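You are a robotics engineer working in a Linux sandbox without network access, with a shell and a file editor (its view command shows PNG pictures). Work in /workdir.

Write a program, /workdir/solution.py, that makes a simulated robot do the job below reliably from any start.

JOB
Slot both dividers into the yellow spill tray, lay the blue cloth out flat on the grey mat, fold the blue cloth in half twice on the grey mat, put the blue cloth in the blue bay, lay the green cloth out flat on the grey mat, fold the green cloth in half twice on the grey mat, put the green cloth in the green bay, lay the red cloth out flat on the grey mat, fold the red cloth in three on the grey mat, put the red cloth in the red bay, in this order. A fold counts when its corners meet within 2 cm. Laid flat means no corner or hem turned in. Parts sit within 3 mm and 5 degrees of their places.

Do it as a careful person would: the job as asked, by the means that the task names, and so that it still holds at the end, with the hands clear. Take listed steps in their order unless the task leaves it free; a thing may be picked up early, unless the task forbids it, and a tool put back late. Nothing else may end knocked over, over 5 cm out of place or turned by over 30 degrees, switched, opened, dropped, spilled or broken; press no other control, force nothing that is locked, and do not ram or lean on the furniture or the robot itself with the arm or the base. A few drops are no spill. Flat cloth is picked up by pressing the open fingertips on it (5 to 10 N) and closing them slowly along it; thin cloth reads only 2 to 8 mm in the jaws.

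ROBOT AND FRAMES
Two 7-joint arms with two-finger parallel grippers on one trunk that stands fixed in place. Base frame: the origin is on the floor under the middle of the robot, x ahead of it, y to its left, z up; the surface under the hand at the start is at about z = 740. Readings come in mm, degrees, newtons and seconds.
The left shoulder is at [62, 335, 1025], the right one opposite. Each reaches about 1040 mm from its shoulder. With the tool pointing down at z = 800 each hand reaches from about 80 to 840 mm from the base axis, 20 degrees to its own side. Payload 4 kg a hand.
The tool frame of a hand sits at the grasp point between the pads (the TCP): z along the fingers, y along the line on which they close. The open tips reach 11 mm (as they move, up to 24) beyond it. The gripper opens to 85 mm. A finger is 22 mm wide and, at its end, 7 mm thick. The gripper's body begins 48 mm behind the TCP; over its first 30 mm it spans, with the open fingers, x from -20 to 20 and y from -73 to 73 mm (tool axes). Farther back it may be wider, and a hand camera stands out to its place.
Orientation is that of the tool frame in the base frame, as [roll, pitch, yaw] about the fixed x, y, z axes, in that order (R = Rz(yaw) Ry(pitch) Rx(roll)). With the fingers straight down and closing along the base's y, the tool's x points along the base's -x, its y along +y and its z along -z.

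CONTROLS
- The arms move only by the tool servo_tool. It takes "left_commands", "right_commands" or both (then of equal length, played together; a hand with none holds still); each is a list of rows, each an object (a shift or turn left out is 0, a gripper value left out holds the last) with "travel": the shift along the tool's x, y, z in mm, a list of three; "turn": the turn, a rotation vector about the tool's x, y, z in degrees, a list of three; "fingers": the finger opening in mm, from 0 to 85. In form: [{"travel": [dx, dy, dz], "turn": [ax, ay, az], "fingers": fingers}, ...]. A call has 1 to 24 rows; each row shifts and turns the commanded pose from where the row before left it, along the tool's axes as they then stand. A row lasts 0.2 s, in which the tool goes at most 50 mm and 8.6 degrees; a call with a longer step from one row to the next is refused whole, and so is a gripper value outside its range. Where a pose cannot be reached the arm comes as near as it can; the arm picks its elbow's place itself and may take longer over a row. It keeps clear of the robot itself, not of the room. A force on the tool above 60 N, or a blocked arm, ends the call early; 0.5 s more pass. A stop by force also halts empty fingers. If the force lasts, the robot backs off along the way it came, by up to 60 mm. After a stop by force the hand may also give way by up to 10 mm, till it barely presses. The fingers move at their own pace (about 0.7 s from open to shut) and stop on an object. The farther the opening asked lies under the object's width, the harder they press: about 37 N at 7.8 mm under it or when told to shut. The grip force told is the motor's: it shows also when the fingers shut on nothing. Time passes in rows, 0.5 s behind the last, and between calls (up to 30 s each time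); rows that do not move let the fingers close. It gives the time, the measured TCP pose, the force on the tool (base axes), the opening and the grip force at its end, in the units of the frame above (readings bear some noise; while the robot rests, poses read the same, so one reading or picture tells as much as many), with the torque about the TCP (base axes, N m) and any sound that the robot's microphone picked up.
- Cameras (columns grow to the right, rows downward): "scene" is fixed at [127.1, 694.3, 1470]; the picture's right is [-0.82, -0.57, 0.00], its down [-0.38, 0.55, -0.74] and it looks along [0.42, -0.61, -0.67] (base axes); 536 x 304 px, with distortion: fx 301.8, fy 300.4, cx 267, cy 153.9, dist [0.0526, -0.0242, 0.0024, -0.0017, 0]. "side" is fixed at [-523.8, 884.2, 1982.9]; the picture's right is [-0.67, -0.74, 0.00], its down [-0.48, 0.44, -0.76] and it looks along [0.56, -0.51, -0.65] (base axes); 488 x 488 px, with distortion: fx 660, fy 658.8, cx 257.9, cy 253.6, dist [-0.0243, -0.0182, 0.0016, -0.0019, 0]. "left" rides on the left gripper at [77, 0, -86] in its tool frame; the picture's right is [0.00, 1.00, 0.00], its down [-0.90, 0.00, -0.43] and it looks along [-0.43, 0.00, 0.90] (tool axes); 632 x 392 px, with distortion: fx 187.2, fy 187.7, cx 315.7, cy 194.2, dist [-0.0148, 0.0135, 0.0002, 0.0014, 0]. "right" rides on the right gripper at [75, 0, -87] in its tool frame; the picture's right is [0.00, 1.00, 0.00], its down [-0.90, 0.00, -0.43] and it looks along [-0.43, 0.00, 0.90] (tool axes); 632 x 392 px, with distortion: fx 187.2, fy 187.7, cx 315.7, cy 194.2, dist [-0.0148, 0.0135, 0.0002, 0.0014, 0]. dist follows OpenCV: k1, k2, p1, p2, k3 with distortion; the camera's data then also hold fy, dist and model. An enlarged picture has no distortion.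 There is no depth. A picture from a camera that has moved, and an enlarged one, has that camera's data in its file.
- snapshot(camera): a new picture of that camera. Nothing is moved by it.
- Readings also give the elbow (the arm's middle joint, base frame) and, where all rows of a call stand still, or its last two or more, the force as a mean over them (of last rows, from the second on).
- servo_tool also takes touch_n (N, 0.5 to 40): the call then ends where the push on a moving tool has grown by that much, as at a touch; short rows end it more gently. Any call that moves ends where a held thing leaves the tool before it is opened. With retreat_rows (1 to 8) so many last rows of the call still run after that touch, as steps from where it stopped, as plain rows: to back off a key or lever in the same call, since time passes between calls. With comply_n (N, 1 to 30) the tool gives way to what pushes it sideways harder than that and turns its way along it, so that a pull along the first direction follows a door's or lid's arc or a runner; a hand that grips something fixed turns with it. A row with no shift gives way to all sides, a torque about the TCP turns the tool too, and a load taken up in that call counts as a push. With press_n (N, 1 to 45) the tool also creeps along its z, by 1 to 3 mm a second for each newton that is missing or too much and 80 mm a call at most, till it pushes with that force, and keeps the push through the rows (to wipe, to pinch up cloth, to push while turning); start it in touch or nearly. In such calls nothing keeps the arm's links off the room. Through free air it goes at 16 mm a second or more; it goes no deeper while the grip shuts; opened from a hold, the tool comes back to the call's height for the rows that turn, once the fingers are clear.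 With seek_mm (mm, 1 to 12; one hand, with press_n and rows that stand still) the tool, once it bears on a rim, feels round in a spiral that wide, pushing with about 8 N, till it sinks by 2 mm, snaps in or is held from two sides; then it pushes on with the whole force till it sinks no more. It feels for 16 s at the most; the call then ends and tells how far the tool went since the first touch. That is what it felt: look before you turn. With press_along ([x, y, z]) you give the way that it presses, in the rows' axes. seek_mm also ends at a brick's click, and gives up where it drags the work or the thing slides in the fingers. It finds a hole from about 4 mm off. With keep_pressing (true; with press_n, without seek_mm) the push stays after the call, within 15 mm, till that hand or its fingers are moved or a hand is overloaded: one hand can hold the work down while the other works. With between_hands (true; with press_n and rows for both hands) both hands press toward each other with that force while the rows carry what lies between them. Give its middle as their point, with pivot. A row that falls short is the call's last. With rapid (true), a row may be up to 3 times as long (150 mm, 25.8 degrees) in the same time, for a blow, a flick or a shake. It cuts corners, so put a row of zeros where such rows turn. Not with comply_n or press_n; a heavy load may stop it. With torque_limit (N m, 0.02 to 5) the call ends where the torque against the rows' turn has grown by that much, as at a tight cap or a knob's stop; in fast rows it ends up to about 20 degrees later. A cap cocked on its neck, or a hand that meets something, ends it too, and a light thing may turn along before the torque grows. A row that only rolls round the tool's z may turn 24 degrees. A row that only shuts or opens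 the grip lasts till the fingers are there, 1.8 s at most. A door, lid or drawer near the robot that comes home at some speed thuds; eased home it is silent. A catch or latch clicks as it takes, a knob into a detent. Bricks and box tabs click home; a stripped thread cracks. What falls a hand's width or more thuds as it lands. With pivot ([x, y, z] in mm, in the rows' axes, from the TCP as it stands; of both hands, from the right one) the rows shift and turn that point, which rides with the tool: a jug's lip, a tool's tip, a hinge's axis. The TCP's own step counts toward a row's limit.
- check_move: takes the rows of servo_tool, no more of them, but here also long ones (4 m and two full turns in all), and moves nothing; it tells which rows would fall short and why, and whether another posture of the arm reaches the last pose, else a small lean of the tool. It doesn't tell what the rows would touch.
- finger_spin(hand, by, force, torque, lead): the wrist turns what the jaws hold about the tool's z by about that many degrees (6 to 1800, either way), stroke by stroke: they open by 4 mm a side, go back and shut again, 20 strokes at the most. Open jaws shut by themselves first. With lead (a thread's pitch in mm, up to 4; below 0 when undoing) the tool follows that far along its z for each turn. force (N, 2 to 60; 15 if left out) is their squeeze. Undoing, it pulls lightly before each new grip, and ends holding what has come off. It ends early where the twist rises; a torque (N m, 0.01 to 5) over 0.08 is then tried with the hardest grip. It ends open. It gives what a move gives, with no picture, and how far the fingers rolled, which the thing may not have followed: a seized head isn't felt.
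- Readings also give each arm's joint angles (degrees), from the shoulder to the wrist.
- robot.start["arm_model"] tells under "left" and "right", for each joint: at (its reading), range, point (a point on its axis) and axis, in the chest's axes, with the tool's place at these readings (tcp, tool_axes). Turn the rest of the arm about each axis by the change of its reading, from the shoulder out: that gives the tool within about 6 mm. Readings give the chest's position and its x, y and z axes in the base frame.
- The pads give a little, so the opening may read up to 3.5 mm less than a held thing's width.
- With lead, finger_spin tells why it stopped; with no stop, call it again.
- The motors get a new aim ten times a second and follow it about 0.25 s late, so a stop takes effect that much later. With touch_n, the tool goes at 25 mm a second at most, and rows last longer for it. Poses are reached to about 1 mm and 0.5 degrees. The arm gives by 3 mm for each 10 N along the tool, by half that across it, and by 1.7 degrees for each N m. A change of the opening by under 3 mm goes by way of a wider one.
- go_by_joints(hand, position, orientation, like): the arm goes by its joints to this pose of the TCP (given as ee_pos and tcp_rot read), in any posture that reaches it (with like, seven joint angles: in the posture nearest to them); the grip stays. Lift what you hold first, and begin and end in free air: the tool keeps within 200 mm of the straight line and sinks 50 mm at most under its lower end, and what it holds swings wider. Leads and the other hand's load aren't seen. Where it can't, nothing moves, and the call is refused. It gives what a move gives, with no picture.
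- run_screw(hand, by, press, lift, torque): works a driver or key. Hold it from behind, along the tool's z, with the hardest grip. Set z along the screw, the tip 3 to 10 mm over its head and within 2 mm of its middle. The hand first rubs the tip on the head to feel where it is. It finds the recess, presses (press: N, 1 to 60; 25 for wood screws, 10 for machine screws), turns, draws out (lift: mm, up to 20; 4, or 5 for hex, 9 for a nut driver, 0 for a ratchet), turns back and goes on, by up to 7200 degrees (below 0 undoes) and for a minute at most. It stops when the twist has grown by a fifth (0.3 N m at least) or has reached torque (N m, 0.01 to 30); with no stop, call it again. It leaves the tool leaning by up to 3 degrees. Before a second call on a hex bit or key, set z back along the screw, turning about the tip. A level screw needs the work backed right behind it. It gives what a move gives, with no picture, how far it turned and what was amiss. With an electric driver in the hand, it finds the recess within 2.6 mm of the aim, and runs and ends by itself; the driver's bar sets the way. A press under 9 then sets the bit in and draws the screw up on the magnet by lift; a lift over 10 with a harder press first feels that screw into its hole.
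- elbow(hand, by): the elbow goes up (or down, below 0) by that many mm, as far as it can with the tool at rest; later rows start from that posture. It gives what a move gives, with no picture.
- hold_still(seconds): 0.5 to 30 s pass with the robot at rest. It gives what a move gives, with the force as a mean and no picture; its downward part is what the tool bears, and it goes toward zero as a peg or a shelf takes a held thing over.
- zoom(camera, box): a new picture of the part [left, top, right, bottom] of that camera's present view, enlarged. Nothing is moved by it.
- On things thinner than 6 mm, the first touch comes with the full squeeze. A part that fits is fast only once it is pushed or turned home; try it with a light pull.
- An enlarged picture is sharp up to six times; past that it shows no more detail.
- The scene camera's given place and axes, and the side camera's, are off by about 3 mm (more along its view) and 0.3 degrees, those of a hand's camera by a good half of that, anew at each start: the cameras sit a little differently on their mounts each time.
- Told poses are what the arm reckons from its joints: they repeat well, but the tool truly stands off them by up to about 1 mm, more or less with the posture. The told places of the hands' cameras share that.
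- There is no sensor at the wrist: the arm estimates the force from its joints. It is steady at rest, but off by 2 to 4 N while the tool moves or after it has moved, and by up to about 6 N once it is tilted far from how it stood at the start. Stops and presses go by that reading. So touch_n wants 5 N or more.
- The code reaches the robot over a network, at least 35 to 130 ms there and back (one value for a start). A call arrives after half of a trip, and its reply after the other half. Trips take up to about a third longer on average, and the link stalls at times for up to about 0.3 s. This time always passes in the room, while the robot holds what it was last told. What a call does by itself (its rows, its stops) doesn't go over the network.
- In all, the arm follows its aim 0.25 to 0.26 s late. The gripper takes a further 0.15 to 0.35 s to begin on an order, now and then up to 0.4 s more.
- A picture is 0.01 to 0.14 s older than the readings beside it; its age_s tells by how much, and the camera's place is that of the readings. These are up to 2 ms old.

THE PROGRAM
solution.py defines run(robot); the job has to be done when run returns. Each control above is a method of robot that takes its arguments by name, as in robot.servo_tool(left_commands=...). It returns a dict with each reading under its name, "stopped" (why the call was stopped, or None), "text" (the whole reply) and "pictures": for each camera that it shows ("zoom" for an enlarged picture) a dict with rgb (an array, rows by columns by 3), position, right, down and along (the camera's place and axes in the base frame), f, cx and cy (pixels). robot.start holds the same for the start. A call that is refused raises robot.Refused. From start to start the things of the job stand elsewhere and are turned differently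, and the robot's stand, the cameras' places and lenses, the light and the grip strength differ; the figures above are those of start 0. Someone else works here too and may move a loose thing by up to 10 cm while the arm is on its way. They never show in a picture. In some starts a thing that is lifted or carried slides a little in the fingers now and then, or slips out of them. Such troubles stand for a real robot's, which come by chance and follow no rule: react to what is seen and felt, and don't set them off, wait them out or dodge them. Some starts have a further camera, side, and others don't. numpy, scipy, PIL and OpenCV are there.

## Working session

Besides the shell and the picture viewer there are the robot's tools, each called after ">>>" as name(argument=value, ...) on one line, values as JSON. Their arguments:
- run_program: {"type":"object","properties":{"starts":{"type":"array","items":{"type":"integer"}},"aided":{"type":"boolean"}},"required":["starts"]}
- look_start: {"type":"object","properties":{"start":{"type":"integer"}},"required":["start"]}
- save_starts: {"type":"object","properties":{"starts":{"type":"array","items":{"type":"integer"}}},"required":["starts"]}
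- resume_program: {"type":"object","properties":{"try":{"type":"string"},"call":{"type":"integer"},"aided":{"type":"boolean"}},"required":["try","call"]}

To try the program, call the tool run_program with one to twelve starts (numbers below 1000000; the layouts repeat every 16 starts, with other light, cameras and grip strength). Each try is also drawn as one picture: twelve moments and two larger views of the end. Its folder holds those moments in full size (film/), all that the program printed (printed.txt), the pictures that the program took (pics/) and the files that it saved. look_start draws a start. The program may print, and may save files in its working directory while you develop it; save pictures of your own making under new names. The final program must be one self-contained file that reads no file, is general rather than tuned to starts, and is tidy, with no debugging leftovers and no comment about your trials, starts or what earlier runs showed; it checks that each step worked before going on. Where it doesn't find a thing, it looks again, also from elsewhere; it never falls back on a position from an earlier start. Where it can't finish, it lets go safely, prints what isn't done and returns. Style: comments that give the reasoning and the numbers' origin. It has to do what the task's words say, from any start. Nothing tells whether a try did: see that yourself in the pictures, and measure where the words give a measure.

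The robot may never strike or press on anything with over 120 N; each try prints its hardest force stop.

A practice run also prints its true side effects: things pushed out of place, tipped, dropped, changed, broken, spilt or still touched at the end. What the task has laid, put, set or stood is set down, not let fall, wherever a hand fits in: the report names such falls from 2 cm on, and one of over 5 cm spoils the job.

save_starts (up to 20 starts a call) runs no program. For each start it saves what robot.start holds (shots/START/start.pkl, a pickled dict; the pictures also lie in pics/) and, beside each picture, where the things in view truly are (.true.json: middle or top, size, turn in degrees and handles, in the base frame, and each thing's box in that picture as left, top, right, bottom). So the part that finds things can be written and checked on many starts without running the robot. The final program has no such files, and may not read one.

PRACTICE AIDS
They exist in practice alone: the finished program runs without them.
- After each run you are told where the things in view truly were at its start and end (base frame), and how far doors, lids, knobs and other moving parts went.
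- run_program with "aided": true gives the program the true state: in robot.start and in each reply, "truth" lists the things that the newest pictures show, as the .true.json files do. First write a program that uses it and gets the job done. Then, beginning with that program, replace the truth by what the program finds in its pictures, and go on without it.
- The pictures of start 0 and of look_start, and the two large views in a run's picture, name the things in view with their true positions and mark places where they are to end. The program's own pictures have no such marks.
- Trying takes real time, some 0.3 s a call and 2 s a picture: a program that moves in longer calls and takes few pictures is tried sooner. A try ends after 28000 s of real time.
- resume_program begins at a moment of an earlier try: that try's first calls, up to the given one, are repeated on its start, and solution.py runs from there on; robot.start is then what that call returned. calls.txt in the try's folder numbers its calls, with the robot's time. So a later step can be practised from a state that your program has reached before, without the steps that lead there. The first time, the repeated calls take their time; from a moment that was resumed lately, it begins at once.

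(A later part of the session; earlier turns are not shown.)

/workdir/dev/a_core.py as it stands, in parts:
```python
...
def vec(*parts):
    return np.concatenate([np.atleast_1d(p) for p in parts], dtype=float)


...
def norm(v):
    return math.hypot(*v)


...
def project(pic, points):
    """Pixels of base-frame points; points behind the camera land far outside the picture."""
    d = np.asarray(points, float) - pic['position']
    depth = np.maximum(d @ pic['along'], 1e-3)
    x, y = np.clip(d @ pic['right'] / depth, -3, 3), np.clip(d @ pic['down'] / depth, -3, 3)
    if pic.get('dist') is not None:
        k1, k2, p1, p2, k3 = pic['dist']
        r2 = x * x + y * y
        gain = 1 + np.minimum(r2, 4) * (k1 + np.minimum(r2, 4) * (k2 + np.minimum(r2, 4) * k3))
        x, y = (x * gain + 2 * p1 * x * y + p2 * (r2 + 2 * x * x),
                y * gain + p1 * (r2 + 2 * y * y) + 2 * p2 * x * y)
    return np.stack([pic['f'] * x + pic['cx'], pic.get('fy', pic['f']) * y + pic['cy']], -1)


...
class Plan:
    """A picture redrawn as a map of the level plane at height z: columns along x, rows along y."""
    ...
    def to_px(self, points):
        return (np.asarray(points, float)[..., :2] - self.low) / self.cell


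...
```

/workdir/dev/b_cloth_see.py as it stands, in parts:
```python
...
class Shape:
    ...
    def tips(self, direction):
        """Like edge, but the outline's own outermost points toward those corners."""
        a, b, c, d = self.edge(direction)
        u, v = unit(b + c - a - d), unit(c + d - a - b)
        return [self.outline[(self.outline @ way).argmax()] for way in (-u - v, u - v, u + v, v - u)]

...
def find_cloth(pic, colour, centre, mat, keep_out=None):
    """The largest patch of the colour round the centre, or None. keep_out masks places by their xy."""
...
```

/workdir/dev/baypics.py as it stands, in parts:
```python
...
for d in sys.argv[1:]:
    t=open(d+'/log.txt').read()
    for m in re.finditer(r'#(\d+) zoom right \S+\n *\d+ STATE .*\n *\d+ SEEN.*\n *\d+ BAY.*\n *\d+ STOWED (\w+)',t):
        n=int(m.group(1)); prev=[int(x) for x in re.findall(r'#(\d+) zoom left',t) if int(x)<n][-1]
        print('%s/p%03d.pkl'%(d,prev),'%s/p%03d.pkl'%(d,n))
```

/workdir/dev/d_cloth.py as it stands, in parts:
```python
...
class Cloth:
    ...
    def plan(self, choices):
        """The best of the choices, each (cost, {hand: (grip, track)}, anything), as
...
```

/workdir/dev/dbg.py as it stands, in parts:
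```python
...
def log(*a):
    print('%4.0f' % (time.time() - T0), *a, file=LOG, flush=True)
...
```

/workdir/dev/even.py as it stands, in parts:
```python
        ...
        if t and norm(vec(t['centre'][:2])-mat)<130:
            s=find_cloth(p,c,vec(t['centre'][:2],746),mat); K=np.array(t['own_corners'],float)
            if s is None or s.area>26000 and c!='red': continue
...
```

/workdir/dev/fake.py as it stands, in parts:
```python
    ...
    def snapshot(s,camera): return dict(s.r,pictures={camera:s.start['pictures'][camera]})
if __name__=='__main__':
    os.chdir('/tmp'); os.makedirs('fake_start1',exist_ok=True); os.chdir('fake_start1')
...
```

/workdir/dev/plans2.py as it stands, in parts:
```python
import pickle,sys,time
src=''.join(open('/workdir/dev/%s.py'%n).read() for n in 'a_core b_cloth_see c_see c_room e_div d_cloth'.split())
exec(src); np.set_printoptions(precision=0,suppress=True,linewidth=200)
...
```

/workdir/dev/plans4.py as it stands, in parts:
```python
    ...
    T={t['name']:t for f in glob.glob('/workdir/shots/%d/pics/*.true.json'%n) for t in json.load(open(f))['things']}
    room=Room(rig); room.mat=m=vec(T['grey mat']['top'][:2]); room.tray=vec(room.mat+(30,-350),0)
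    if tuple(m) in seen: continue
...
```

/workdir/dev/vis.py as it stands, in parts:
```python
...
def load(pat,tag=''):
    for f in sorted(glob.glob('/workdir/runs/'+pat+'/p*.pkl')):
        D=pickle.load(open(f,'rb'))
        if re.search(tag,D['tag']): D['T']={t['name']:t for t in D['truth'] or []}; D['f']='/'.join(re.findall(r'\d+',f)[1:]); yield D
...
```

View /tmp/m.png

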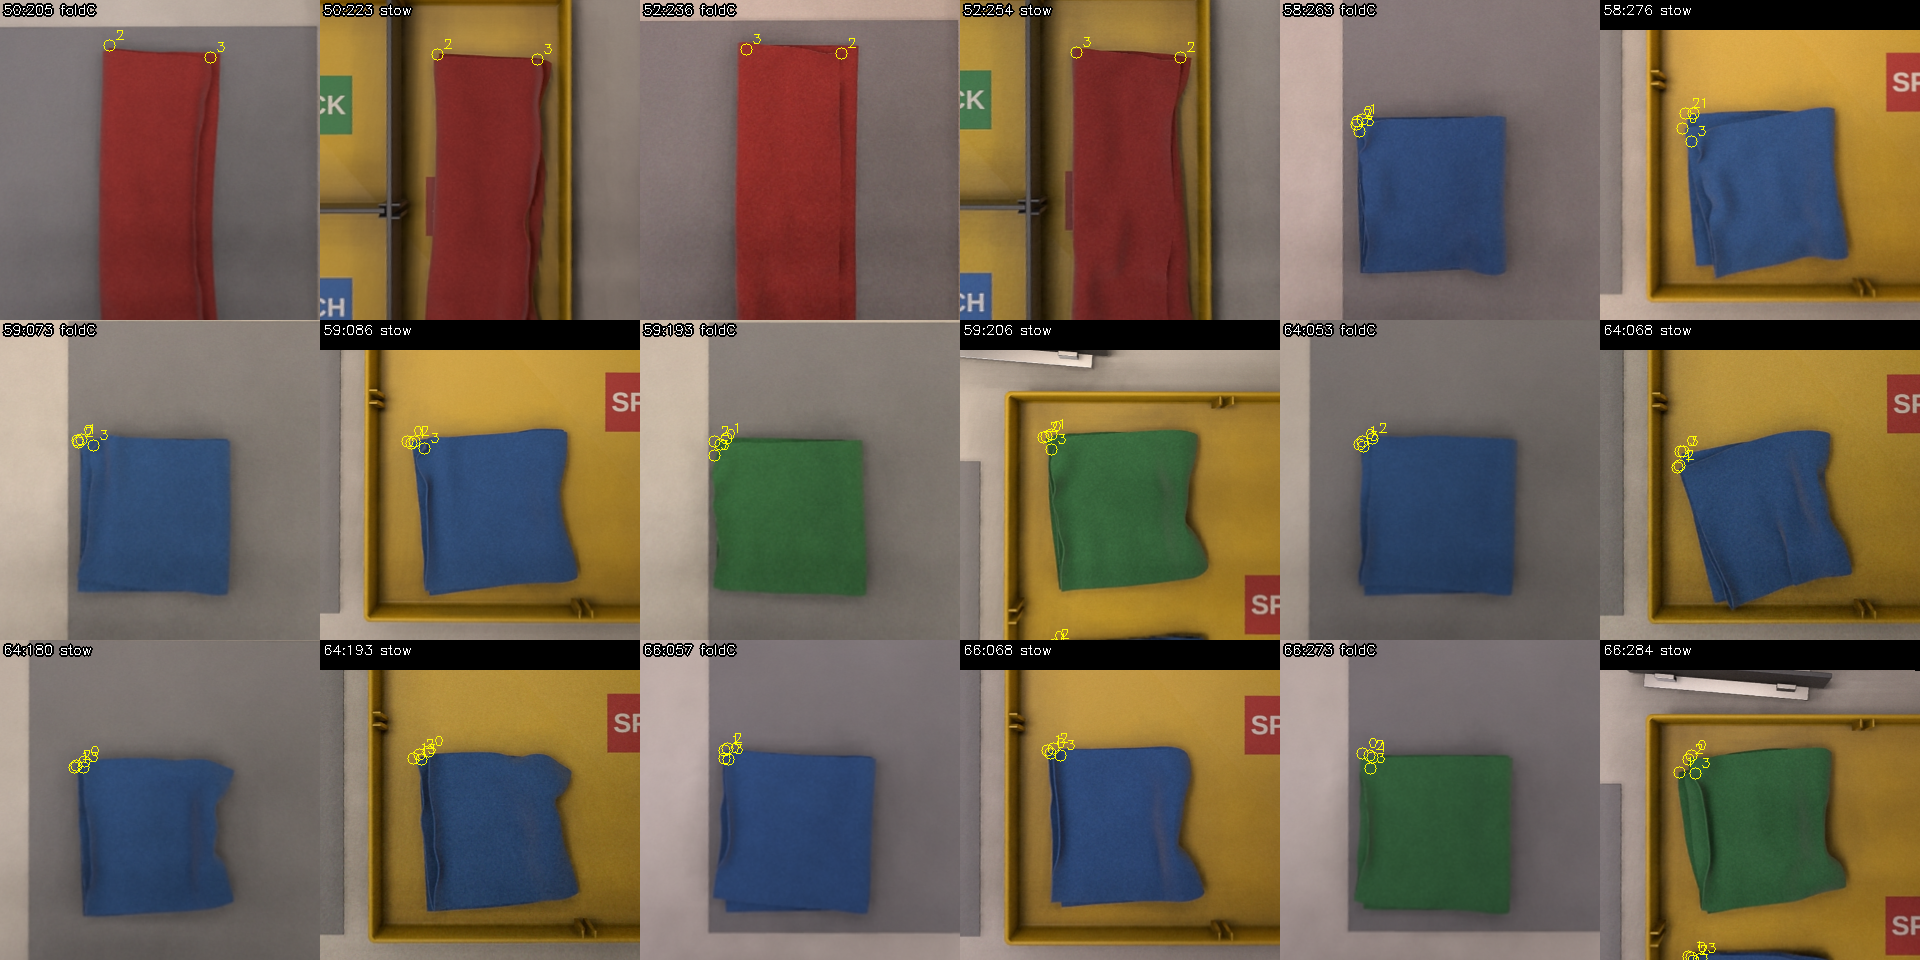

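```bash
cd /workdir; cat > dev/quart.py <<'E'
# all pictures of quartered cloths, with truth
import sys,re,glob,pickle,os
exec(''.join(open('/workdir/dev/%s.py'%n).read() for n in 'a_core b_cloth_see c_see'.split()))
def cases(runs):
    out=[]
    for d in sorted(sum((glob.glob('/workdir/runs/%s_*'%r) for r in runs),[])):
        t=open(d+'/log.txt').read(); mat=None
        for m in re.finditer(r'#(\d+) zoom (\w+) (foldC|stow)\n *\d+ STATE (\S+) .*(\[\[.*\]\])',t):
            K=np.array(eval(m.group(5)),float)
            if float(m.group(4))>.3: continue
            D=pickle.load(open('%s/p%03d.pkl'%(d,int(m.group(1))),'rb')); T={x['name']:x for x in D['truth']}
            col=[c for c in ('blue','green') if c+' cloth' in T and np.allclose(T[c+' cloth']['own_corners'],K,atol=1.5)]
            if not col: continue
            bay=m.group(2)=='right'; c=vec(T[col[0]+' cloth']['centre'][:2],750 if bay else 747)
            s=find_cloth(D['pic'],col[0],c,vec(T['grey mat']['top'][:2]) if 'grey mat' in T else vec(0,0))
            out.append(dict(name=d[-11:].replace('_start',':')+':'+m.group(1),bay=bay,K=K,s=s,d=np.linalg.norm(K[:,None,:2]-K[:,:2],axis=2).max(),col=col[0]))
    return out
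if __name__=='__main__':
    C=cases(sys.argv[1:]); ims=[]
    for c in sorted([c for c in C if c['bay']],key=lambda c:c['d']):
        s=c['s']; tip=s.tips(X)[1]; pl=Plan(s.plan.pic,tip-(62,62),tip+(13,13),s.plan.z,.25)
        im=pl.rgb.astype(float).sum(-1); lo,hi=np.percentile(im[:200,:200],50)*np.array([.55,1.3]); im=np.clip((im-lo)/(hi-lo),0,1)*255
        im=np.ascontiguousarray(np.dstack([im]*3).astype(np.uint8).transpose(1,0,2)[::-1,::-1]); p=s.plan.pic
        for P in c['K']:
            Q=p['position']+(P-p['position'])*(pl.z-p['position'][2])/(P[2]-p['position'][2]); u=pl.to_px(Q); cv2.circle(im,(int(299-u[1]),int(299-u[0])),2,(0,0,255) if P[2]==c['K'][:,2].max() else (0,200,0),-1)
        cv2.putText(im,'%s d%d'%(c['name'],c['d']),(60,290),0,.5,(0,0,255),1); ims.append(im[:300,:300])
    while len(ims)%6: ims.append(ims[0]*0)
    cv2.imwrite('/tmp/m.png',np.vstack([np.hstack(ims[k:k+6]) for k in range(0,len(ims),6)]))
E
python3 dev/quart.py 048 053
```

```text
(no output)
```

View /tmp/m.png

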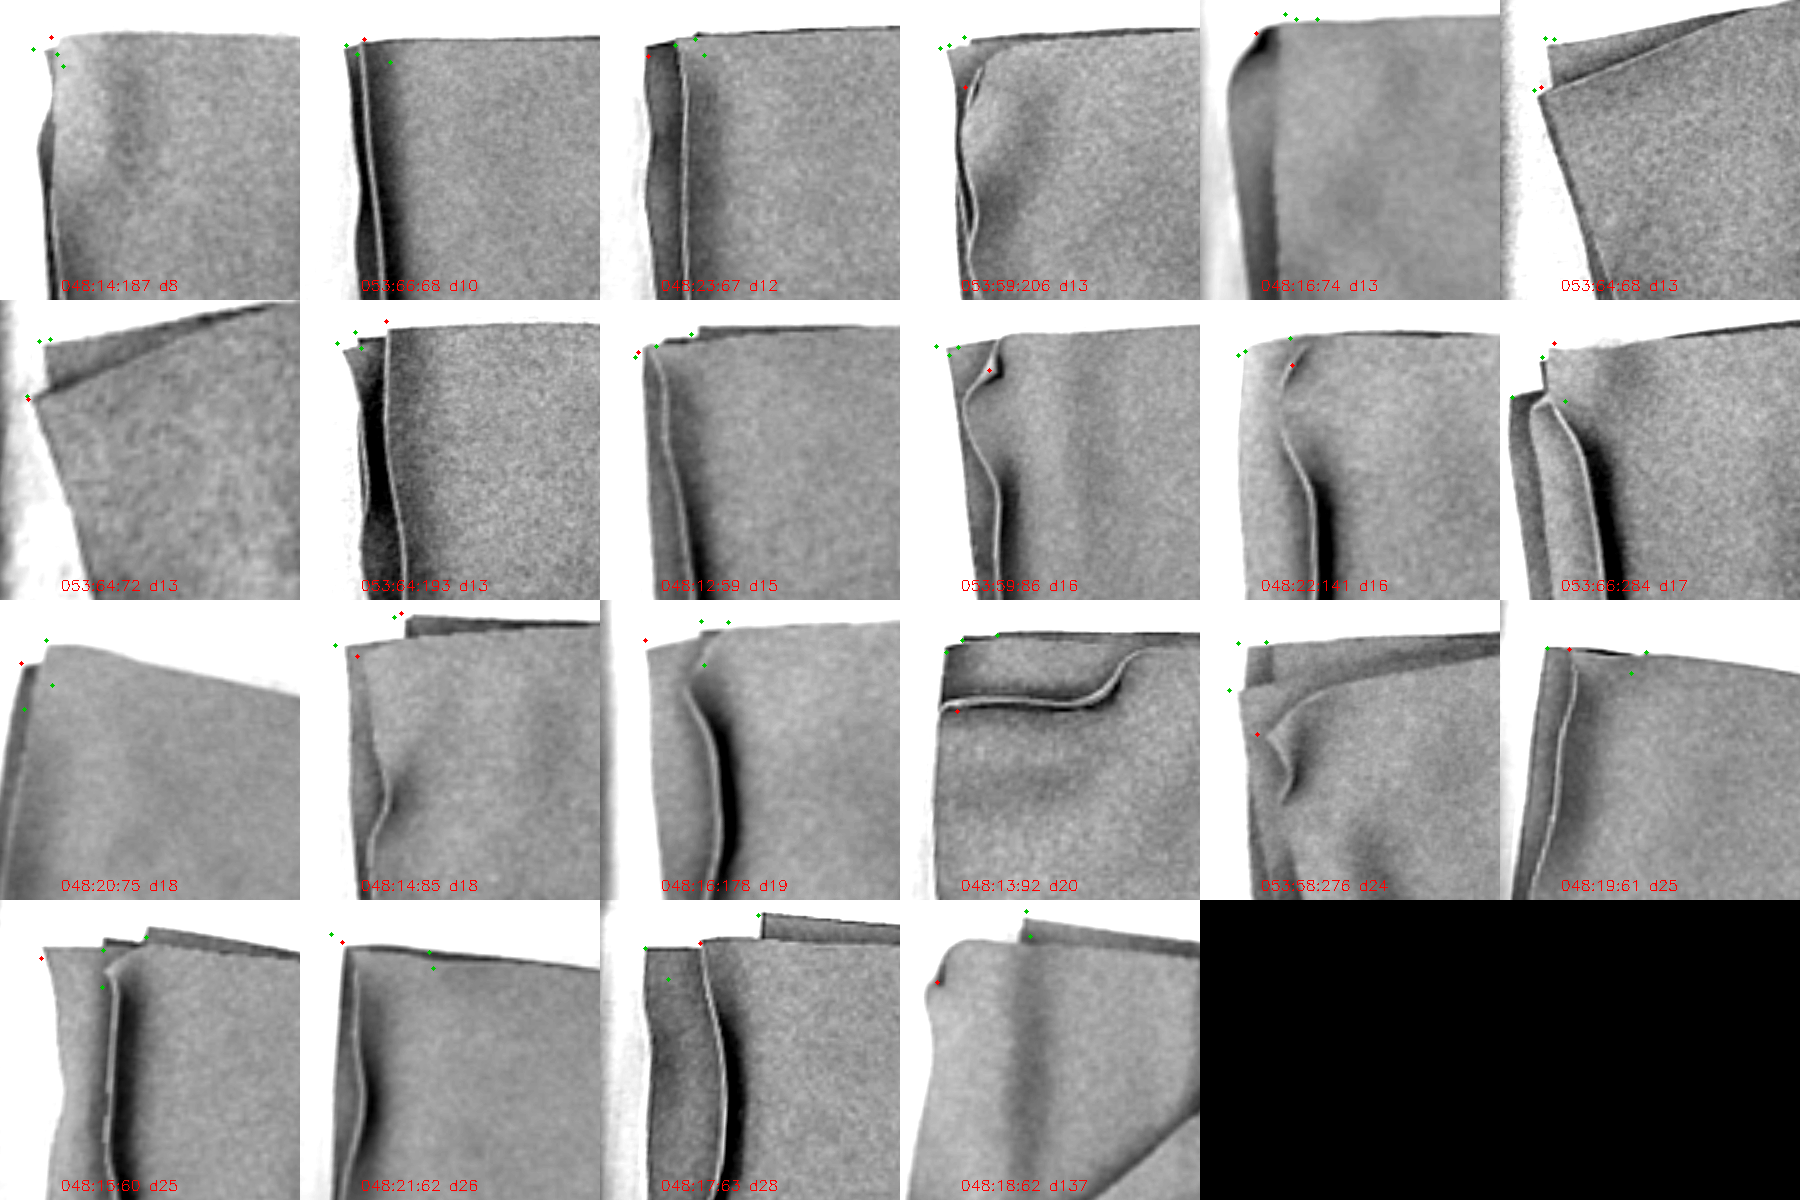

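```bash
cd /workdir; wc -l dev/{a_core,b_cloth_see,c_see,c_room,e_div,d_cloth,z_run}.py; cat dev/a_core.py
```

```text
  337 dev/a_core.py
  186 dev/b_cloth_see.py
  160 dev/c_see.py
  179 dev/c_room.py
  146 dev/e_div.py
  645 dev/d_cloth.py
   18 dev/z_run.py
 1671 total
import contextlib
import itertools
import math

import numpy as np
import cv2
from scipy import ndimage, optimize
from scipy.spatial.transform import Rotation

HANDS = ('left', 'right')
X, Y, UP = np.array([1., 0.]), np.array([0., 1.]), np.array([0., 0., 1.])
TABLE = 740.
MAT, MAT_TOP = np.array([300., 330.]), TABLE + 1
TRAY, FLOOR, RIM = np.array([346., 308.]), TABLE + 4, TABLE + 34
THICK, HIGH = 4., 40.
CLOTHS = {'blue': (260, 260), 'green': (260, 260), 'red': (260, 300)}
TIP = 24.  # The shut fingertips end this far beyond the TCP.


class Trouble(Exception):
    """A step has failed; the text tells which."""


# ---------------------------------------------------------------- geometry

def vec(*parts):
    return np.concatenate([np.atleast_1d(p) for p in parts], dtype=float)


def unit(v):
    return np.asarray(v, float) / max(norm(v), 1e-9)


def norm(v):
    return math.hypot(*v)


def heading(v):
    return math.degrees(math.atan2(v[1], v[0]))


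def along(degrees):
    return np.array([math.cos(math.radians(degrees)), math.sin(math.radians(degrees))])


def normal(v):
    return np.array([-v[1], v[0]], float)


def arc(cosine):
    return math.degrees(math.acos(min(max(cosine, -1), 1)))


def wrap(degrees, period=360.):
    return (degrees + period / 2) % period - period / 2


def turn_about(axis, degrees):
    return cv2.Rodrigues(unit(axis) * np.radians(degrees))[0]


def tipped(lean, toward):
    """The turn that tips downward fingers by `lean` degrees toward the heading `toward`."""
    return turn_about((*along(toward - 90), 0), lean)


def hand_down(camera_side, lean=0., toward=0.):
    """Fingers down, with the hand camera (the tool's x) on the side of the given heading."""
    return tipped(lean, toward) @ turn_about(UP, camera_side) @ np.diag([1., -1., -1.])


def ring(centre, radius, z):
    return np.array([vec(centre[:2] + radius * along(a), z) for a in range(0, 360, 15)])


# ---------------------------------------------------------------- cameras

def project(pic, points):
    """Pixels of base-frame points; points behind the camera land far outside the picture."""
    d = np.asarray(points, float) - pic['position']
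    depth = np.maximum(d @ pic['along'], 1e-3)
    x, y = np.clip(d @ pic['right'] / depth, -3, 3), np.clip(d @ pic['down'] / depth, -3, 3)
    if pic.get('dist') is not None:
        k1, k2, p1, p2, k3 = pic['dist']
        r2 = x * x + y * y
        gain = 1 + np.minimum(r2, 4) * (k1 + np.minimum(r2, 4) * (k2 + np.minimum(r2, 4) * k3))
        x, y = (x * gain + 2 * p1 * x * y + p2 * (r2 + 2 * x * x),
                y * gain + p1 * (r2 + 2 * y * y) + 2 * p2 * x * y)
    return np.stack([pic['f'] * x + pic['cx'], pic.get('fy', pic['f']) * y + pic['cy']], -1)


def sample(pic, points, image=None):
    """The picture's values at base-frame points (a grid of them), and which of them are in view."""
    image = pic['rgb'] if image is None else image
    uv = project(pic, points).astype(np.float32)
    seen = (uv[..., 0] >= 0) & (uv[..., 0] <= image.shape[1] - 1) & (uv[..., 1] >= 0) & (uv[..., 1] <= image.shape[0] - 1)
    return cv2.remap(image, uv[..., 0], uv[..., 1], cv2.INTER_LINEAR, borderMode=cv2.BORDER_REPLICATE), seen


class Plan:
    """A picture redrawn as a map of the level plane at height z: columns along x, rows along y."""

    def __init__(self, pic, low, high, z, cell):
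        self.pic, self.low, self.z, self.cell = pic, vec(low), z, cell
        x, y = np.meshgrid(np.arange(low[0], high[0], cell), np.arange(low[1], high[1], cell))
        self.xy = np.stack([x, y], -1)
        self.rgb, self.seen = sample(pic, np.dstack([x, y, np.full_like(x, z)]))

    def map(self, image):
        """An image that was made from the picture, redrawn likewise."""
        return sample(self.pic, np.dstack([self.xy, np.full(self.seen.shape, self.z)]), image)[0]

    def to_mm(self, pixels):
        return self.low + np.asarray(pixels, float) * self.cell

    def to_px(self, points):
        return (np.asarray(points, float)[..., :2] - self.low) / self.cell


# ---------------------------------------------------------------- arms

class Chain:
    """An arm with its elbow straight up, by the lengths in robot.start, to choose poses that it reaches with ease."""

    def __init__(self, start, hand):
        model = start['arm_model'][hand]
        points, axes, tcp = np.array(model['point']), np.array(model['axis']), vec(model['tcp'])
        self.shoulder = vec(points[0][:2], points[1][2]) + start['chest position']
        links = np.diff([points[1], points[3], points[5], tcp], axis=0)
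        self.lengths = np.linalg.norm(links, axis=1)
        # The two arms count their rolling joints in opposite senses.
        self.senses = np.sign([axes[0][2], 1, 1, 1, axes[4] @ links[1], 1, axes[6] @ links[2]])

    def solve(self, pos, rot):
        """The joint angles, the elbow and the wrist at a pose."""
        upper, fore, hand = self.lengths
        wrist = pos - hand * rot[:, 2]
        span = wrist - self.shoulder
        bend = arc((span @ span - upper ** 2 - fore ** 2) / (2 * upper * fore))
        lift = heading((span[2], norm(span[:2]))) - heading(upper * X + fore * along(bend))
        (x, y), (c, s) = along(heading(span)), along(lift + bend)
        rest = np.array([[c * x, c * y, -s], [-y, x, 0], [s * x, s * y, c]]) @ rot * (-1, -1, 1)
        joints = self.senses * (heading(span), lift, 0, bend, heading(rest[:, 2]), arc(rest[2, 2]), heading((-rest[2, 0], rest[2, 1])))
        return joints, self.shoulder + upper * along(lift)[[1, 1, 0]] * (x, y, 1), wrist

    def posture(self, pos, rot):
        """The joint angles at a pose, or None if it is out of easy reach."""
        joints = self.solve(pos, rot)[0]
        # Some ten degrees inside the ranges, and clear of a straight elbow or wrist, where the arm swings about.
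        return joints if 26 < joints[3] < 138 and abs(joints[4]) < 120 and 16 < joints[5] < 110 and abs(joints[6]) < 166 else None

    def body(self, pose):
        """The arm, hand and camera, as spheres (x, y, z, radius)."""
        (pos, rot), (_, elbow, wrist) = pose, self.solve(*pose)
        links = np.vstack([np.linspace(self.shoulder, elbow, 8), np.linspace(elbow, wrist, 8), np.linspace(wrist, pos - 142 * rot[:, 2], 4)])
        hand = np.array([[0, 0, 5, 18], [0, 30, -40, 24], [0, -30, -40, 24], [0, 0, -90, 42], [76, 25, -100, 28], [76, -25, -100, 28]])
        return np.vstack([np.c_[links, [42] * 8 + [50] * 12], np.c_[pos + hand[:, :3] @ rot.T, hand[:, 3]]])


def clearance(a, b):
    return float((np.linalg.norm(a[:, None, :3] - b[:, :3], axis=2) - a[:, 3:] - b[:, 3]).min())


def rows_through(poses):
    """The rows of servo_tool that lead from each pose to the next."""
    return [{'travel': (r0.T @ (p1 - p0)).tolist(), 'turn': Rotation.from_matrix(r0.T @ r1).as_rotvec(degrees=True).tolist()}
            for (p0, r0), (p1, r1) in zip(poses, poses[1:])]


class Rig:
    """The robot, moved by poses in the base frame."""

    def __init__(self, robot):
        self.robot, self.reply = robot, robot.start
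        self.chain = {h: Chain(robot.start, h) for h in HANDS}
        self.mount = {}
        self.trim = {h: np.zeros(3) for h in HANDS}  # How far each camera truly sits from its told place, in tool axes.
        for h in HANDS:
            pic, rot = robot.start['pictures'][h], self.rot(h)
            self.mount[h] = dict(pic, position=rot.T @ (pic['position'] - self.pos(h)),
                                 **{k: rot.T @ pic[k] for k in ('right', 'down', 'along')})

    def call(self, control, **arguments):
        reply = getattr(self.robot, control)(**arguments)
        if 'left_ee_pos' in reply:
            self.reply = reply
        return reply

    def pos(self, hand):
        return vec(self.reply[hand + '_ee_pos'])

    def rot(self, hand):
        return Rotation.from_euler('xyz', self.reply[hand + '_tcp_rot'], degrees=True).as_matrix()

    def gap(self, hand):
        return self.reply[hand + '_finger_gap']

    def force(self, hand):
        return vec(self.reply[hand + '_contact_force'])

    def outward(self, hand, point):
        """Heading from the shoulder to the point. With the camera on that side the wrist roll is mid-range."""
        return heading(point[:2] - self.chain[hand].shoulder[:2])

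    def reaches(self, hand, pos, rot):
        return self.chain[hand].posture(pos, rot) is not None

    def reset_posture(self, hand, pos, rot):
        try:
            self.call('go_by_joints', hand=hand, position=pos.tolist(), like=self.chain[hand].solve(pos, rot)[0].tolist(),
                      orientation=Rotation.from_matrix(rot).as_euler('xyz', degrees=True).tolist())
        except self.robot.Refused:
            self.move({hand: (pos, rot)})

    def elbow_roll(self, hand):
        """How far the elbow has wandered from straight up, in degrees."""
        return abs(self.reply[hand + '_joint angles'][2])

    def raise_elbow(self, hand):
        for _ in range(3):
            before = self.elbow_roll(hand)
            if before < 20:
                return
            lack = self.chain[hand].solve(self.pos(hand), self.rot(hand))[1][2] - self.reply[hand + '_elbow'][2]
            with contextlib.suppress(self.robot.Refused):
                self.call('elbow', hand=hand, by=float(np.clip(lack + 20, 20, 400)))
            if self.elbow_roll(hand) > before - 5:
                return

    def tilt_and_spin(self, hand, pos, rot):
        """An orientation as a tilt of the fingers and a spin about the vertical. The spin is counted
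        round the middle of the wrist's range, so that a turn never passes the wrist's end stop."""
        axis = vec(-normal(rot[:, 2]), 0)
        tilt = unit(axis) * np.arctan2(norm(axis), -rot[2, 2])
        spin = heading(rot[:, 0] @ cv2.Rodrigues(tilt)[0])
        middle = self.outward(hand, pos - 300 * rot[:, 2])
        return vec(tilt, middle + wrap(spin - middle))

    def tracks(self, ways, step):
        """The hands' poses row by row, as they go together through lists of poses (position,
        orientation; None keeps it), at most `step` mm a row."""
        ways = {h: w if isinstance(w, list) else [w] for h, w in ways.items()}
        states = {h: [vec(self.pos(h), self.tilt_and_spin(h, self.pos(h), self.rot(h)))] for h in ways}
        for k in range(max(len(w) for w in ways.values())):
            goals, count = {}, 1
            for h, way in ways.items():
                pos, rot = way[min(k, len(way) - 1)]
                last = states[h][-1]
                goals[h] = vec(last[:3] if pos is None else pos,
                               last[3:] if rot is None else self.tilt_and_spin(h, last[:3] if pos is None else pos, rot))
                change = goals[h] - last
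                # A row may turn 8.6 degrees.
                turn = np.hypot(np.degrees(norm(change[3:6])), change[6])
                count = max(count, int(np.ceil(norm(change[:3]) / step - 1e-6)), int(np.ceil(turn / 8.)))
            for h in ways:
                states[h] += list(np.linspace(states[h][-1], goals[h], count + 1)[1:])
        return {h: [(s[:3], Rotation.from_rotvec(s[3:6]).as_matrix() @ hand_down(s[6])) for s in states[h]] for h in ways}

    def crowding(self, ways):
        """How much and how long the two arms come within 15 mm of each other on these ways."""
        tracks = self.tracks(ways, 30.)
        return sum(max(15 - clearance(*pair), 0) ** 2 for pair in zip(*(map(self.chain[h].body, tracks[h]) for h in HANDS)))

    def move(self, ways, step=48., fingers=None, **options):
        """Move one hand or both along their tracks. Returns why the move was stopped, or None."""
        rows = {h: rows_through(track) for h, track in self.tracks(ways, step).items()}
        for h in rows:
            opening = fingers.get(h) if isinstance(fingers, dict) else fingers
            if opening is not None:
                rows[h][0]['fingers'] = float(opening)
        return self.play(rows, **options)

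    def follow(self, ways, step):
        """Like move, but after a stop the hands go on from the leg on which they stand."""
        for _ in range(3):
            hand = next(iter(ways))
            points = np.array([self.pos(hand)] + [pos for pos, _ in ways[hand]])
            stopped = self.move(ways, step)
            if not stopped or 'arm on' in stopped:
                return
            detours = (np.linalg.norm(points[:-1] - self.pos(hand), axis=1) + np.linalg.norm(points[1:] - self.pos(hand), axis=1)
                       - np.linalg.norm(np.diff(points, axis=0), axis=1))
            ways = {h: way[int(detours.argmin()):] for h, way in ways.items()}

    def play(self, rows, **options):
        for first in range(0, len(next(iter(rows.values()))), 24):
            self.call('servo_tool', **{h + '_commands': r[first:first + 24] for h, r in rows.items()}, **options)
            if self.reply['stopped']:
                return self.reply['stopped']
        return None

    def set_fingers(self, hands, *openings, **options):
        return self.play({h: [{'fingers': float(w)} for w in openings] for h in hands}, **options)

    def camera(self, hand, pos=None, rot=None):
        """The hand camera's data with the tool at the given pose, or as it stands."""
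        pos, rot = (self.pos(hand), self.rot(hand)) if pos is None else (pos, rot)
        mount = self.mount[hand]
        return dict(mount, position=pos + rot @ mount['position'], **{k: rot @ mount[k] for k in ('right', 'down', 'along')})

    def wide_view(self, hand):
        """The part of the hand camera's picture that lies above the fingers."""
        pic = self.call('snapshot', camera=hand)['pictures'][hand]
        return dict(pic, rgb=pic['rgb'][:int(pic['cy']) + 8])

    def close_up(self, hand, points):
        """An enlarged picture of the hand's camera that takes in the points."""
        cam = self.camera(hand)
        size = vec(cam['rgb'].shape[1::-1])
        uv = project(cam, points)
        # An enlargement is sharp up to six times.
        half = np.minimum(np.maximum(np.ptp(uv, axis=0), size / 6), size) / 2
        middle = np.clip((uv.min(0) + uv.max(0)) / 2, half, size - half)
        box = np.round(vec(middle - half, middle + half)).astype(int).tolist()
        pic = self.call('zoom', camera=hand, box=box)['pictures']['zoom']
        return dict(pic, position=pic['position'] + self.rot(hand) @ self.trim[hand])

    def view_pose(self, hand, point, distance, camera_side=None):
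        """A pose that shows the point clear of the fingers, as nearly from above as the reach allows."""
        out = self.outward(hand, point)
        for lean in (0, 8, 16, 24, 32, 40, 48):
            rot = hand_down(out if camera_side is None else camera_side, lean, out)
            # Above the fingers the picture spans from 0.37 ahead of the tool's z to 0.59 behind it, per unit of distance.
            pos = point - rot @ (distance * unit([-0.11, 0, 1]) + self.mount[hand]['position'])
            if self.reaches(hand, pos, rot):
                return pos, rot
        raise Trouble('no view of a thing at %s' % np.round(point))

    def side_view(self, hand, point, toward, elevation, distance):
        """A pose that shows the point from the side, looking along the heading `toward`."""
        sight = vec(np.cos(np.radians(elevation)) * along(toward), -np.sin(np.radians(elevation)))
        for side, lean in ((toward, 95), (toward, 85), (toward, 75), (toward + 180, 60), (toward + 180, 70)):
            rot = hand_down(side, lean - elevation, toward)
            pos = point - distance * sight - rot @ self.mount[hand]['position']
            if self.reaches(hand, pos, rot):
                return pos, rot
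        raise Trouble('no view of a thing at %s' % np.round(point))
```

```bash
cd /workdir; cat dev/b_cloth_see.py; cat dev/z_run.py
```

```text
# ---------------------------------------------------------------- seeing cloth

def tints(rgb):
    """Log colour ratios red/green and blue/green, with the cast of the white and grey surfaces taken out."""
    logs = np.log(cv2.GaussianBlur(rgb.astype(np.float32), (0, 0), 0.7) + 6)
    ratios = np.stack([logs[..., 0] - logs[..., 1], logs[..., 2] - logs[..., 1]], -1)
    plain = (np.abs(ratios) < 0.3).all(-1) & (rgb[..., 1] > 60) & (rgb.max(-1) < 250)
    return ratios - (np.median(ratios[plain], axis=0) if plain.sum() > 100 else 0)


def colour_strength(rgb, colour):
    """How strongly each pixel shows the colour: near 0 on table and mat, near 1 on the thing."""
    red, blue = np.moveaxis(tints(rgb), -1, 0)
    if colour == 'blue':
        return np.minimum((blue - red) / 1.1, np.minimum(-red / 0.45, blue / 0.25))
    if colour == 'green':
        return np.minimum(-red / 0.6, -blue / 0.35)
    if colour == 'red':
        return np.minimum(red / 0.85, (red + 2 * blue) / 0.6)
    return np.minimum(-blue / 0.8, (red + 0.3) / 0.3) * (red < -blue)


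def resample(points, spacing):
    closed = np.vstack([points, points[:1]])
    run = vec(0, np.cumsum(np.linalg.norm(np.diff(closed, axis=0), axis=1)))
    at = np.linspace(0, run[-1], max(int(run[-1] / spacing), 8), endpoint=False)
    return np.stack([np.interp(at, run, closed[:, k]) for k in (0, 1)], -1)


def fit_line(points):
    """Middle, direction (first point to last) and greatest deviation of the best line."""
    middle = points.mean(0)
    direction = np.linalg.svd(points - middle, full_matrices=False)[2][0]
    direction = direction * np.sign(direction @ (points[-1] - points[0]) + 1e-9)
    return middle, direction, np.abs((points - middle) @ normal(direction)).max()


def crossing(p, u, q, v):
    return p + u * ((q - p) @ normal(v)) / (u @ normal(v) + 1e-12)


class Shape:
    """A cloth's outline on the table: points 1 mm apart, counter-clockwise seen from above."""

    def __init__(self, plan, mask, mat):
        self.plan, self.mask = plan, mask
        contour = max(cv2.findContours(mask.astype(np.uint8), cv2.RETR_EXTERNAL, cv2.CHAIN_APPROX_NONE)[0], key=len)
        points = ndimage.gaussian_filter1d(plan.to_mm(contour[:, 0]), 1.2, axis=0, mode='wrap')
        area = cv2.contourArea(points.astype(np.float32), True)
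        self.outline = resample(points if area > 0 else points[::-1], 1.)
        self.area = abs(area)
        self.centre = plan.xy[mask].mean(0)
        tangent = np.roll(self.outline, -6, 0) - np.roll(self.outline, 6, 0)
        self.inward = np.stack([-tangent[:, 1], tangent[:, 0]], -1) / (np.linalg.norm(tangent, axis=1)[:, None] + 1e-9)
        self.shadow = self._shadow(mat)
        self.whole = plan.seen[ndimage.binary_dilation(mask, iterations=3)].all()
        self.corners = self._corners()
        self.quad = self._quad()
        self.sides = np.linalg.norm(np.roll(self.quad, -1, 0) - self.quad, axis=1)
        self.missing = np.linalg.norm(self.outline - self.quad[:, None], axis=2).min(1)

    def brightness(self, grid):
        return sample(self.plan.pic, np.dstack([grid, np.full(grid.shape[:2], self.plan.z)]))[0].astype(float).sum(-1) + 1

    def _shadow(self, mat):
        """How much darker the ground is just beside the outline than 15 mm out. A single layer
        lying flat casts next to no shadow; a fold stands some mm high and does."""
        off_mat = (np.abs(self.plan.xy - mat[:2]) - MAT / 2).max(-1)
        grey = self.plan.rgb.astype(float).sum(-1) + 1
        free = self.plan.seen & (ndimage.distance_transform_edt(~self.mask) * self.plan.cell > 12)
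        inside, outside = (grey[free & (np.abs(off_mat - d) < 4)] for d in (-9, 9))
        darker = np.median(inside) / np.median(outside) if min(len(inside), len(outside)) > 200 else 1.
        grid = self.outline[:, None] - vec(2.5, 3.5, 4.5, 14, 16, 18)[:, None] * self.inward[:, None]
        off_mat = (np.abs(grid - mat[:2]) - MAT / 2).max(-1)
        grey = self.brightness(grid) / np.where(off_mat < 0, darker, 1)
        shadow = 1 - grey[:, :3].mean(1) / np.median(grey[:, 3:], axis=1)
        # At the mat's border the ground's own brightness is in doubt.
        shadow[(np.abs(off_mat[:, [1, 4]]) < 4).any(1)] = 0.04
        return ndimage.median_filter(shadow, 21, mode='wrap')

    def span(self, index, start, end):
        return np.arange(index + start, index + end, np.sign(end - start)) % len(self.outline)

    def bend(self, reach):
        before, after = self.outline - np.roll(self.outline, reach, 0), np.roll(self.outline, -reach, 0) - self.outline
        return np.degrees(np.arctan2(before[:, 0] * after[:, 1] - before[:, 1] * after[:, 0], (before * after).sum(1)))

    def _corners(self):
        """The outline's convex corners. The cloth's own are sharp right angles that cast no shadow;
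        where a fold meets a hem, one side has a shadow or the angle is another."""
        bend = self.bend(8)
        turning = bend + self.bend(4)
        found = []
        for i in np.flatnonzero((turning == ndimage.maximum_filter1d(turning, 21, mode='wrap')) & (bend > 28)):
            (p, u, _), (q, v, _) = (fit_line(self.outline[self.span(i, 3 * w, 22 * w)]) for w in (-1, 1))
            tip = crossing(p, u, q, v)
            if norm(tip - self.outline[i]) > 12:
                tip = self.outline[i]
            angle = np.degrees(np.arccos(np.clip(u @ v, -1, 1)))
            blunt = np.linalg.norm(self.outline[self.span(i, -6, 7)] - tip, axis=1).min()
            shadow = max(self.shadow[(i + 17 * w) % len(bend)] for w in (-1, 1))
            hems = {}
            for w in (-1, 1):
                way = self.span(i, 12 * w, 330 * w)
                ends = (np.abs(bend[way]) > 24) | (self.shadow[way] > 0.16)
                hems[w] = 12 + int(np.argmax(ends) if ends.any() else len(way))
            doubt = max(abs(angle - 91) / 12, shadow / 0.1, blunt / 2.5, 22 / min(hems.values()))
            found.append(dict(index=i, tip=tip, sides={-1: u, 1: v}, angle=angle, hems=hems, doubt=doubt))
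        return found

    def straights(self):
        """The nearly straight stretches of the outline, as (first index, length, the inner angles at both ends)."""
        count, found = len(self.outline), []
        for start, end in itertools.permutations([c['index'] for c in self.corners], 2):
            length = (end - start) % count
            if 130 < length < count / 2:
                _, direction, bow = fit_line(self.outline[self.span(start, 12, length - 12)])
                beyond = (self.outline[(start - 45) % count] - self.outline[start], self.outline[(end + 45) % count] - self.outline[end])
                if bow < 9 and norm(self.outline[end] - self.outline[start]) > length - 14:
                    found.append((start, length, [abs(wrap(heading(v) - heading(w * direction))) for v, w in zip(beyond, (1, -1))]))
        return found

    def _quad(self):
        """The four-sided figure that the middle parts of the outline's sides span, counter-clockwise."""
        quad = cv2.boxPoints(cv2.minAreaRect(self.outline.astype(np.float32))).astype(float)
        quad = quad if cv2.contourArea(quad.astype(np.float32), True) > 0 else quad[::-1]
        lines = []
        for a, b in zip(quad, np.roll(quad, -1, 0)):
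            run, depth = (self.outline - a) @ unit(b - a) / norm(b - a), (self.outline - a) @ normal(unit(b - a))
            points = self.outline[(np.abs(run - 0.5) < 0.38) & (depth < 30) & (self.inward @ normal(unit(b - a)) > 0.7)]
            if len(points) < 20:
                return quad
            line = cv2.fitLine(points.astype(np.float32), cv2.DIST_HUBER, 1., 0.01, 0.01)[:, 0].astype(float)
            lines.append((line[2:], line[:2]))
        return np.array([crossing(*lines[k - 1], *lines[k]) for k in range(4)])

    def edge(self, direction):
        """The quad's corners, beginning with the two of the side that faces this way."""
        return np.roll(self.quad, -int(np.argmax((self.quad + np.roll(self.quad, -1, 0)) @ direction)), 0)

    def nearest(self, point):
        return self.outline[np.linalg.norm(self.outline - point, axis=1).argmin()]

    def tips(self, direction):
        """Like edge, but the outline's own outermost points toward those corners."""
        a, b, c, d = self.edge(direction)
        u, v = unit(b + c - a - d), unit(c + d - a - b)
        return [self.outline[(self.outline @ way).argmax()] for way in (-u - v, u - v, u + v, v - u)]

    def roughness(self, direction):
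        """The greatest contrast of fine detail on the top, leaving out the rims and the hem that faces this way."""
        a, b, c, d = self.edge(direction)
        u = np.linspace(12 / norm(b - a), 1 - 12 / norm(b - a), 100)[:, None, None]
        v = np.linspace(38 / norm(d - a), 1 - 22 / norm(d - a), 80)[:, None]
        light = ndimage.gaussian_filter(np.log(self.brightness((a + u * (b - a)) * (1 - v) + (d + u * (c - d)) * v)), 1)
        return np.percentile(np.abs(light - ndimage.gaussian_filter(light, 6)), 99.5)

    def middle_of_edge(self, direction):
        """The middle of the outline's side that faces this way, and its counter-clockwise direction."""
        a, b = self.edge(direction)[:2]
        middle, e = (a + b) / 2, unit(b - a)
        run, depth = (self.outline - middle) @ e, (self.outline - middle) @ normal(e)
        near = (np.abs(run) < 38) & (np.abs(depth) < 30)
        return middle + normal(e) * (np.median(depth[near]) if near.any() else 0), e

    def extent(self, direction):
        """How far the outline spans along the side that faces this way, and square to it."""
        a, b = self.edge(direction)[:2]
        return np.ptp(self.outline @ np.column_stack([unit(b - a), normal(unit(b - a))]), axis=0)


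def find_cloth(pic, colour, centre, mat, keep_out=None):
    """The largest patch of the colour round the centre, or None. keep_out masks places by their xy."""
    plan = Plan(pic, centre[:2] - 300, centre[:2] + 300, centre[2], 0.5)
    mask = (plan.map(colour_strength(pic['rgb'], colour)) > 0.42) & plan.seen
    if keep_out is not None:
        mask &= ~keep_out(plan.xy)
    mask = cv2.morphologyEx(mask.astype(np.uint8), cv2.MORPH_CLOSE, np.ones((5, 5)))
    labels, count = ndimage.label(ndimage.binary_fill_holes(mask))
    if not count:
        return None
    sizes = np.bincount(labels.ravel())[1:] * plan.cell ** 2
    # Even a tight heap covers a tenth of the cloth's area.
    return Shape(plan, labels == sizes.argmax() + 1, mat) if sizes.max() > 6000 else None


# ---------------------------------------------------------------- the job

def run(robot):
    rig = Rig(robot)
    room = Room(rig)
    dividers = [Divider(rig, room, 'long divider', 338, (0, -16), 0, 23, 2), Divider(rig, room, 'short divider', 163, (0, 68.5), -90, 0, 0)]
    steps = [('finding the tray and the mat', room.survey)]
    steps += [('slotting the %s in' % divider.name, divider.slot_in) for divider in dividers]
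    steps += [('laying out, folding and stowing the %s cloth' % colour, Cloth(rig, room, colour).put_away) for colour in CLOTHS]
    for done, (_, step) in enumerate(steps):
        try:
            step()
        except (Trouble, robot.Refused) as trouble:
            print('Stopped: %s. Not done: %s.' % (trouble, '; '.join(name for name, _ in steps[done:])))
            break
    room.let_go()
```

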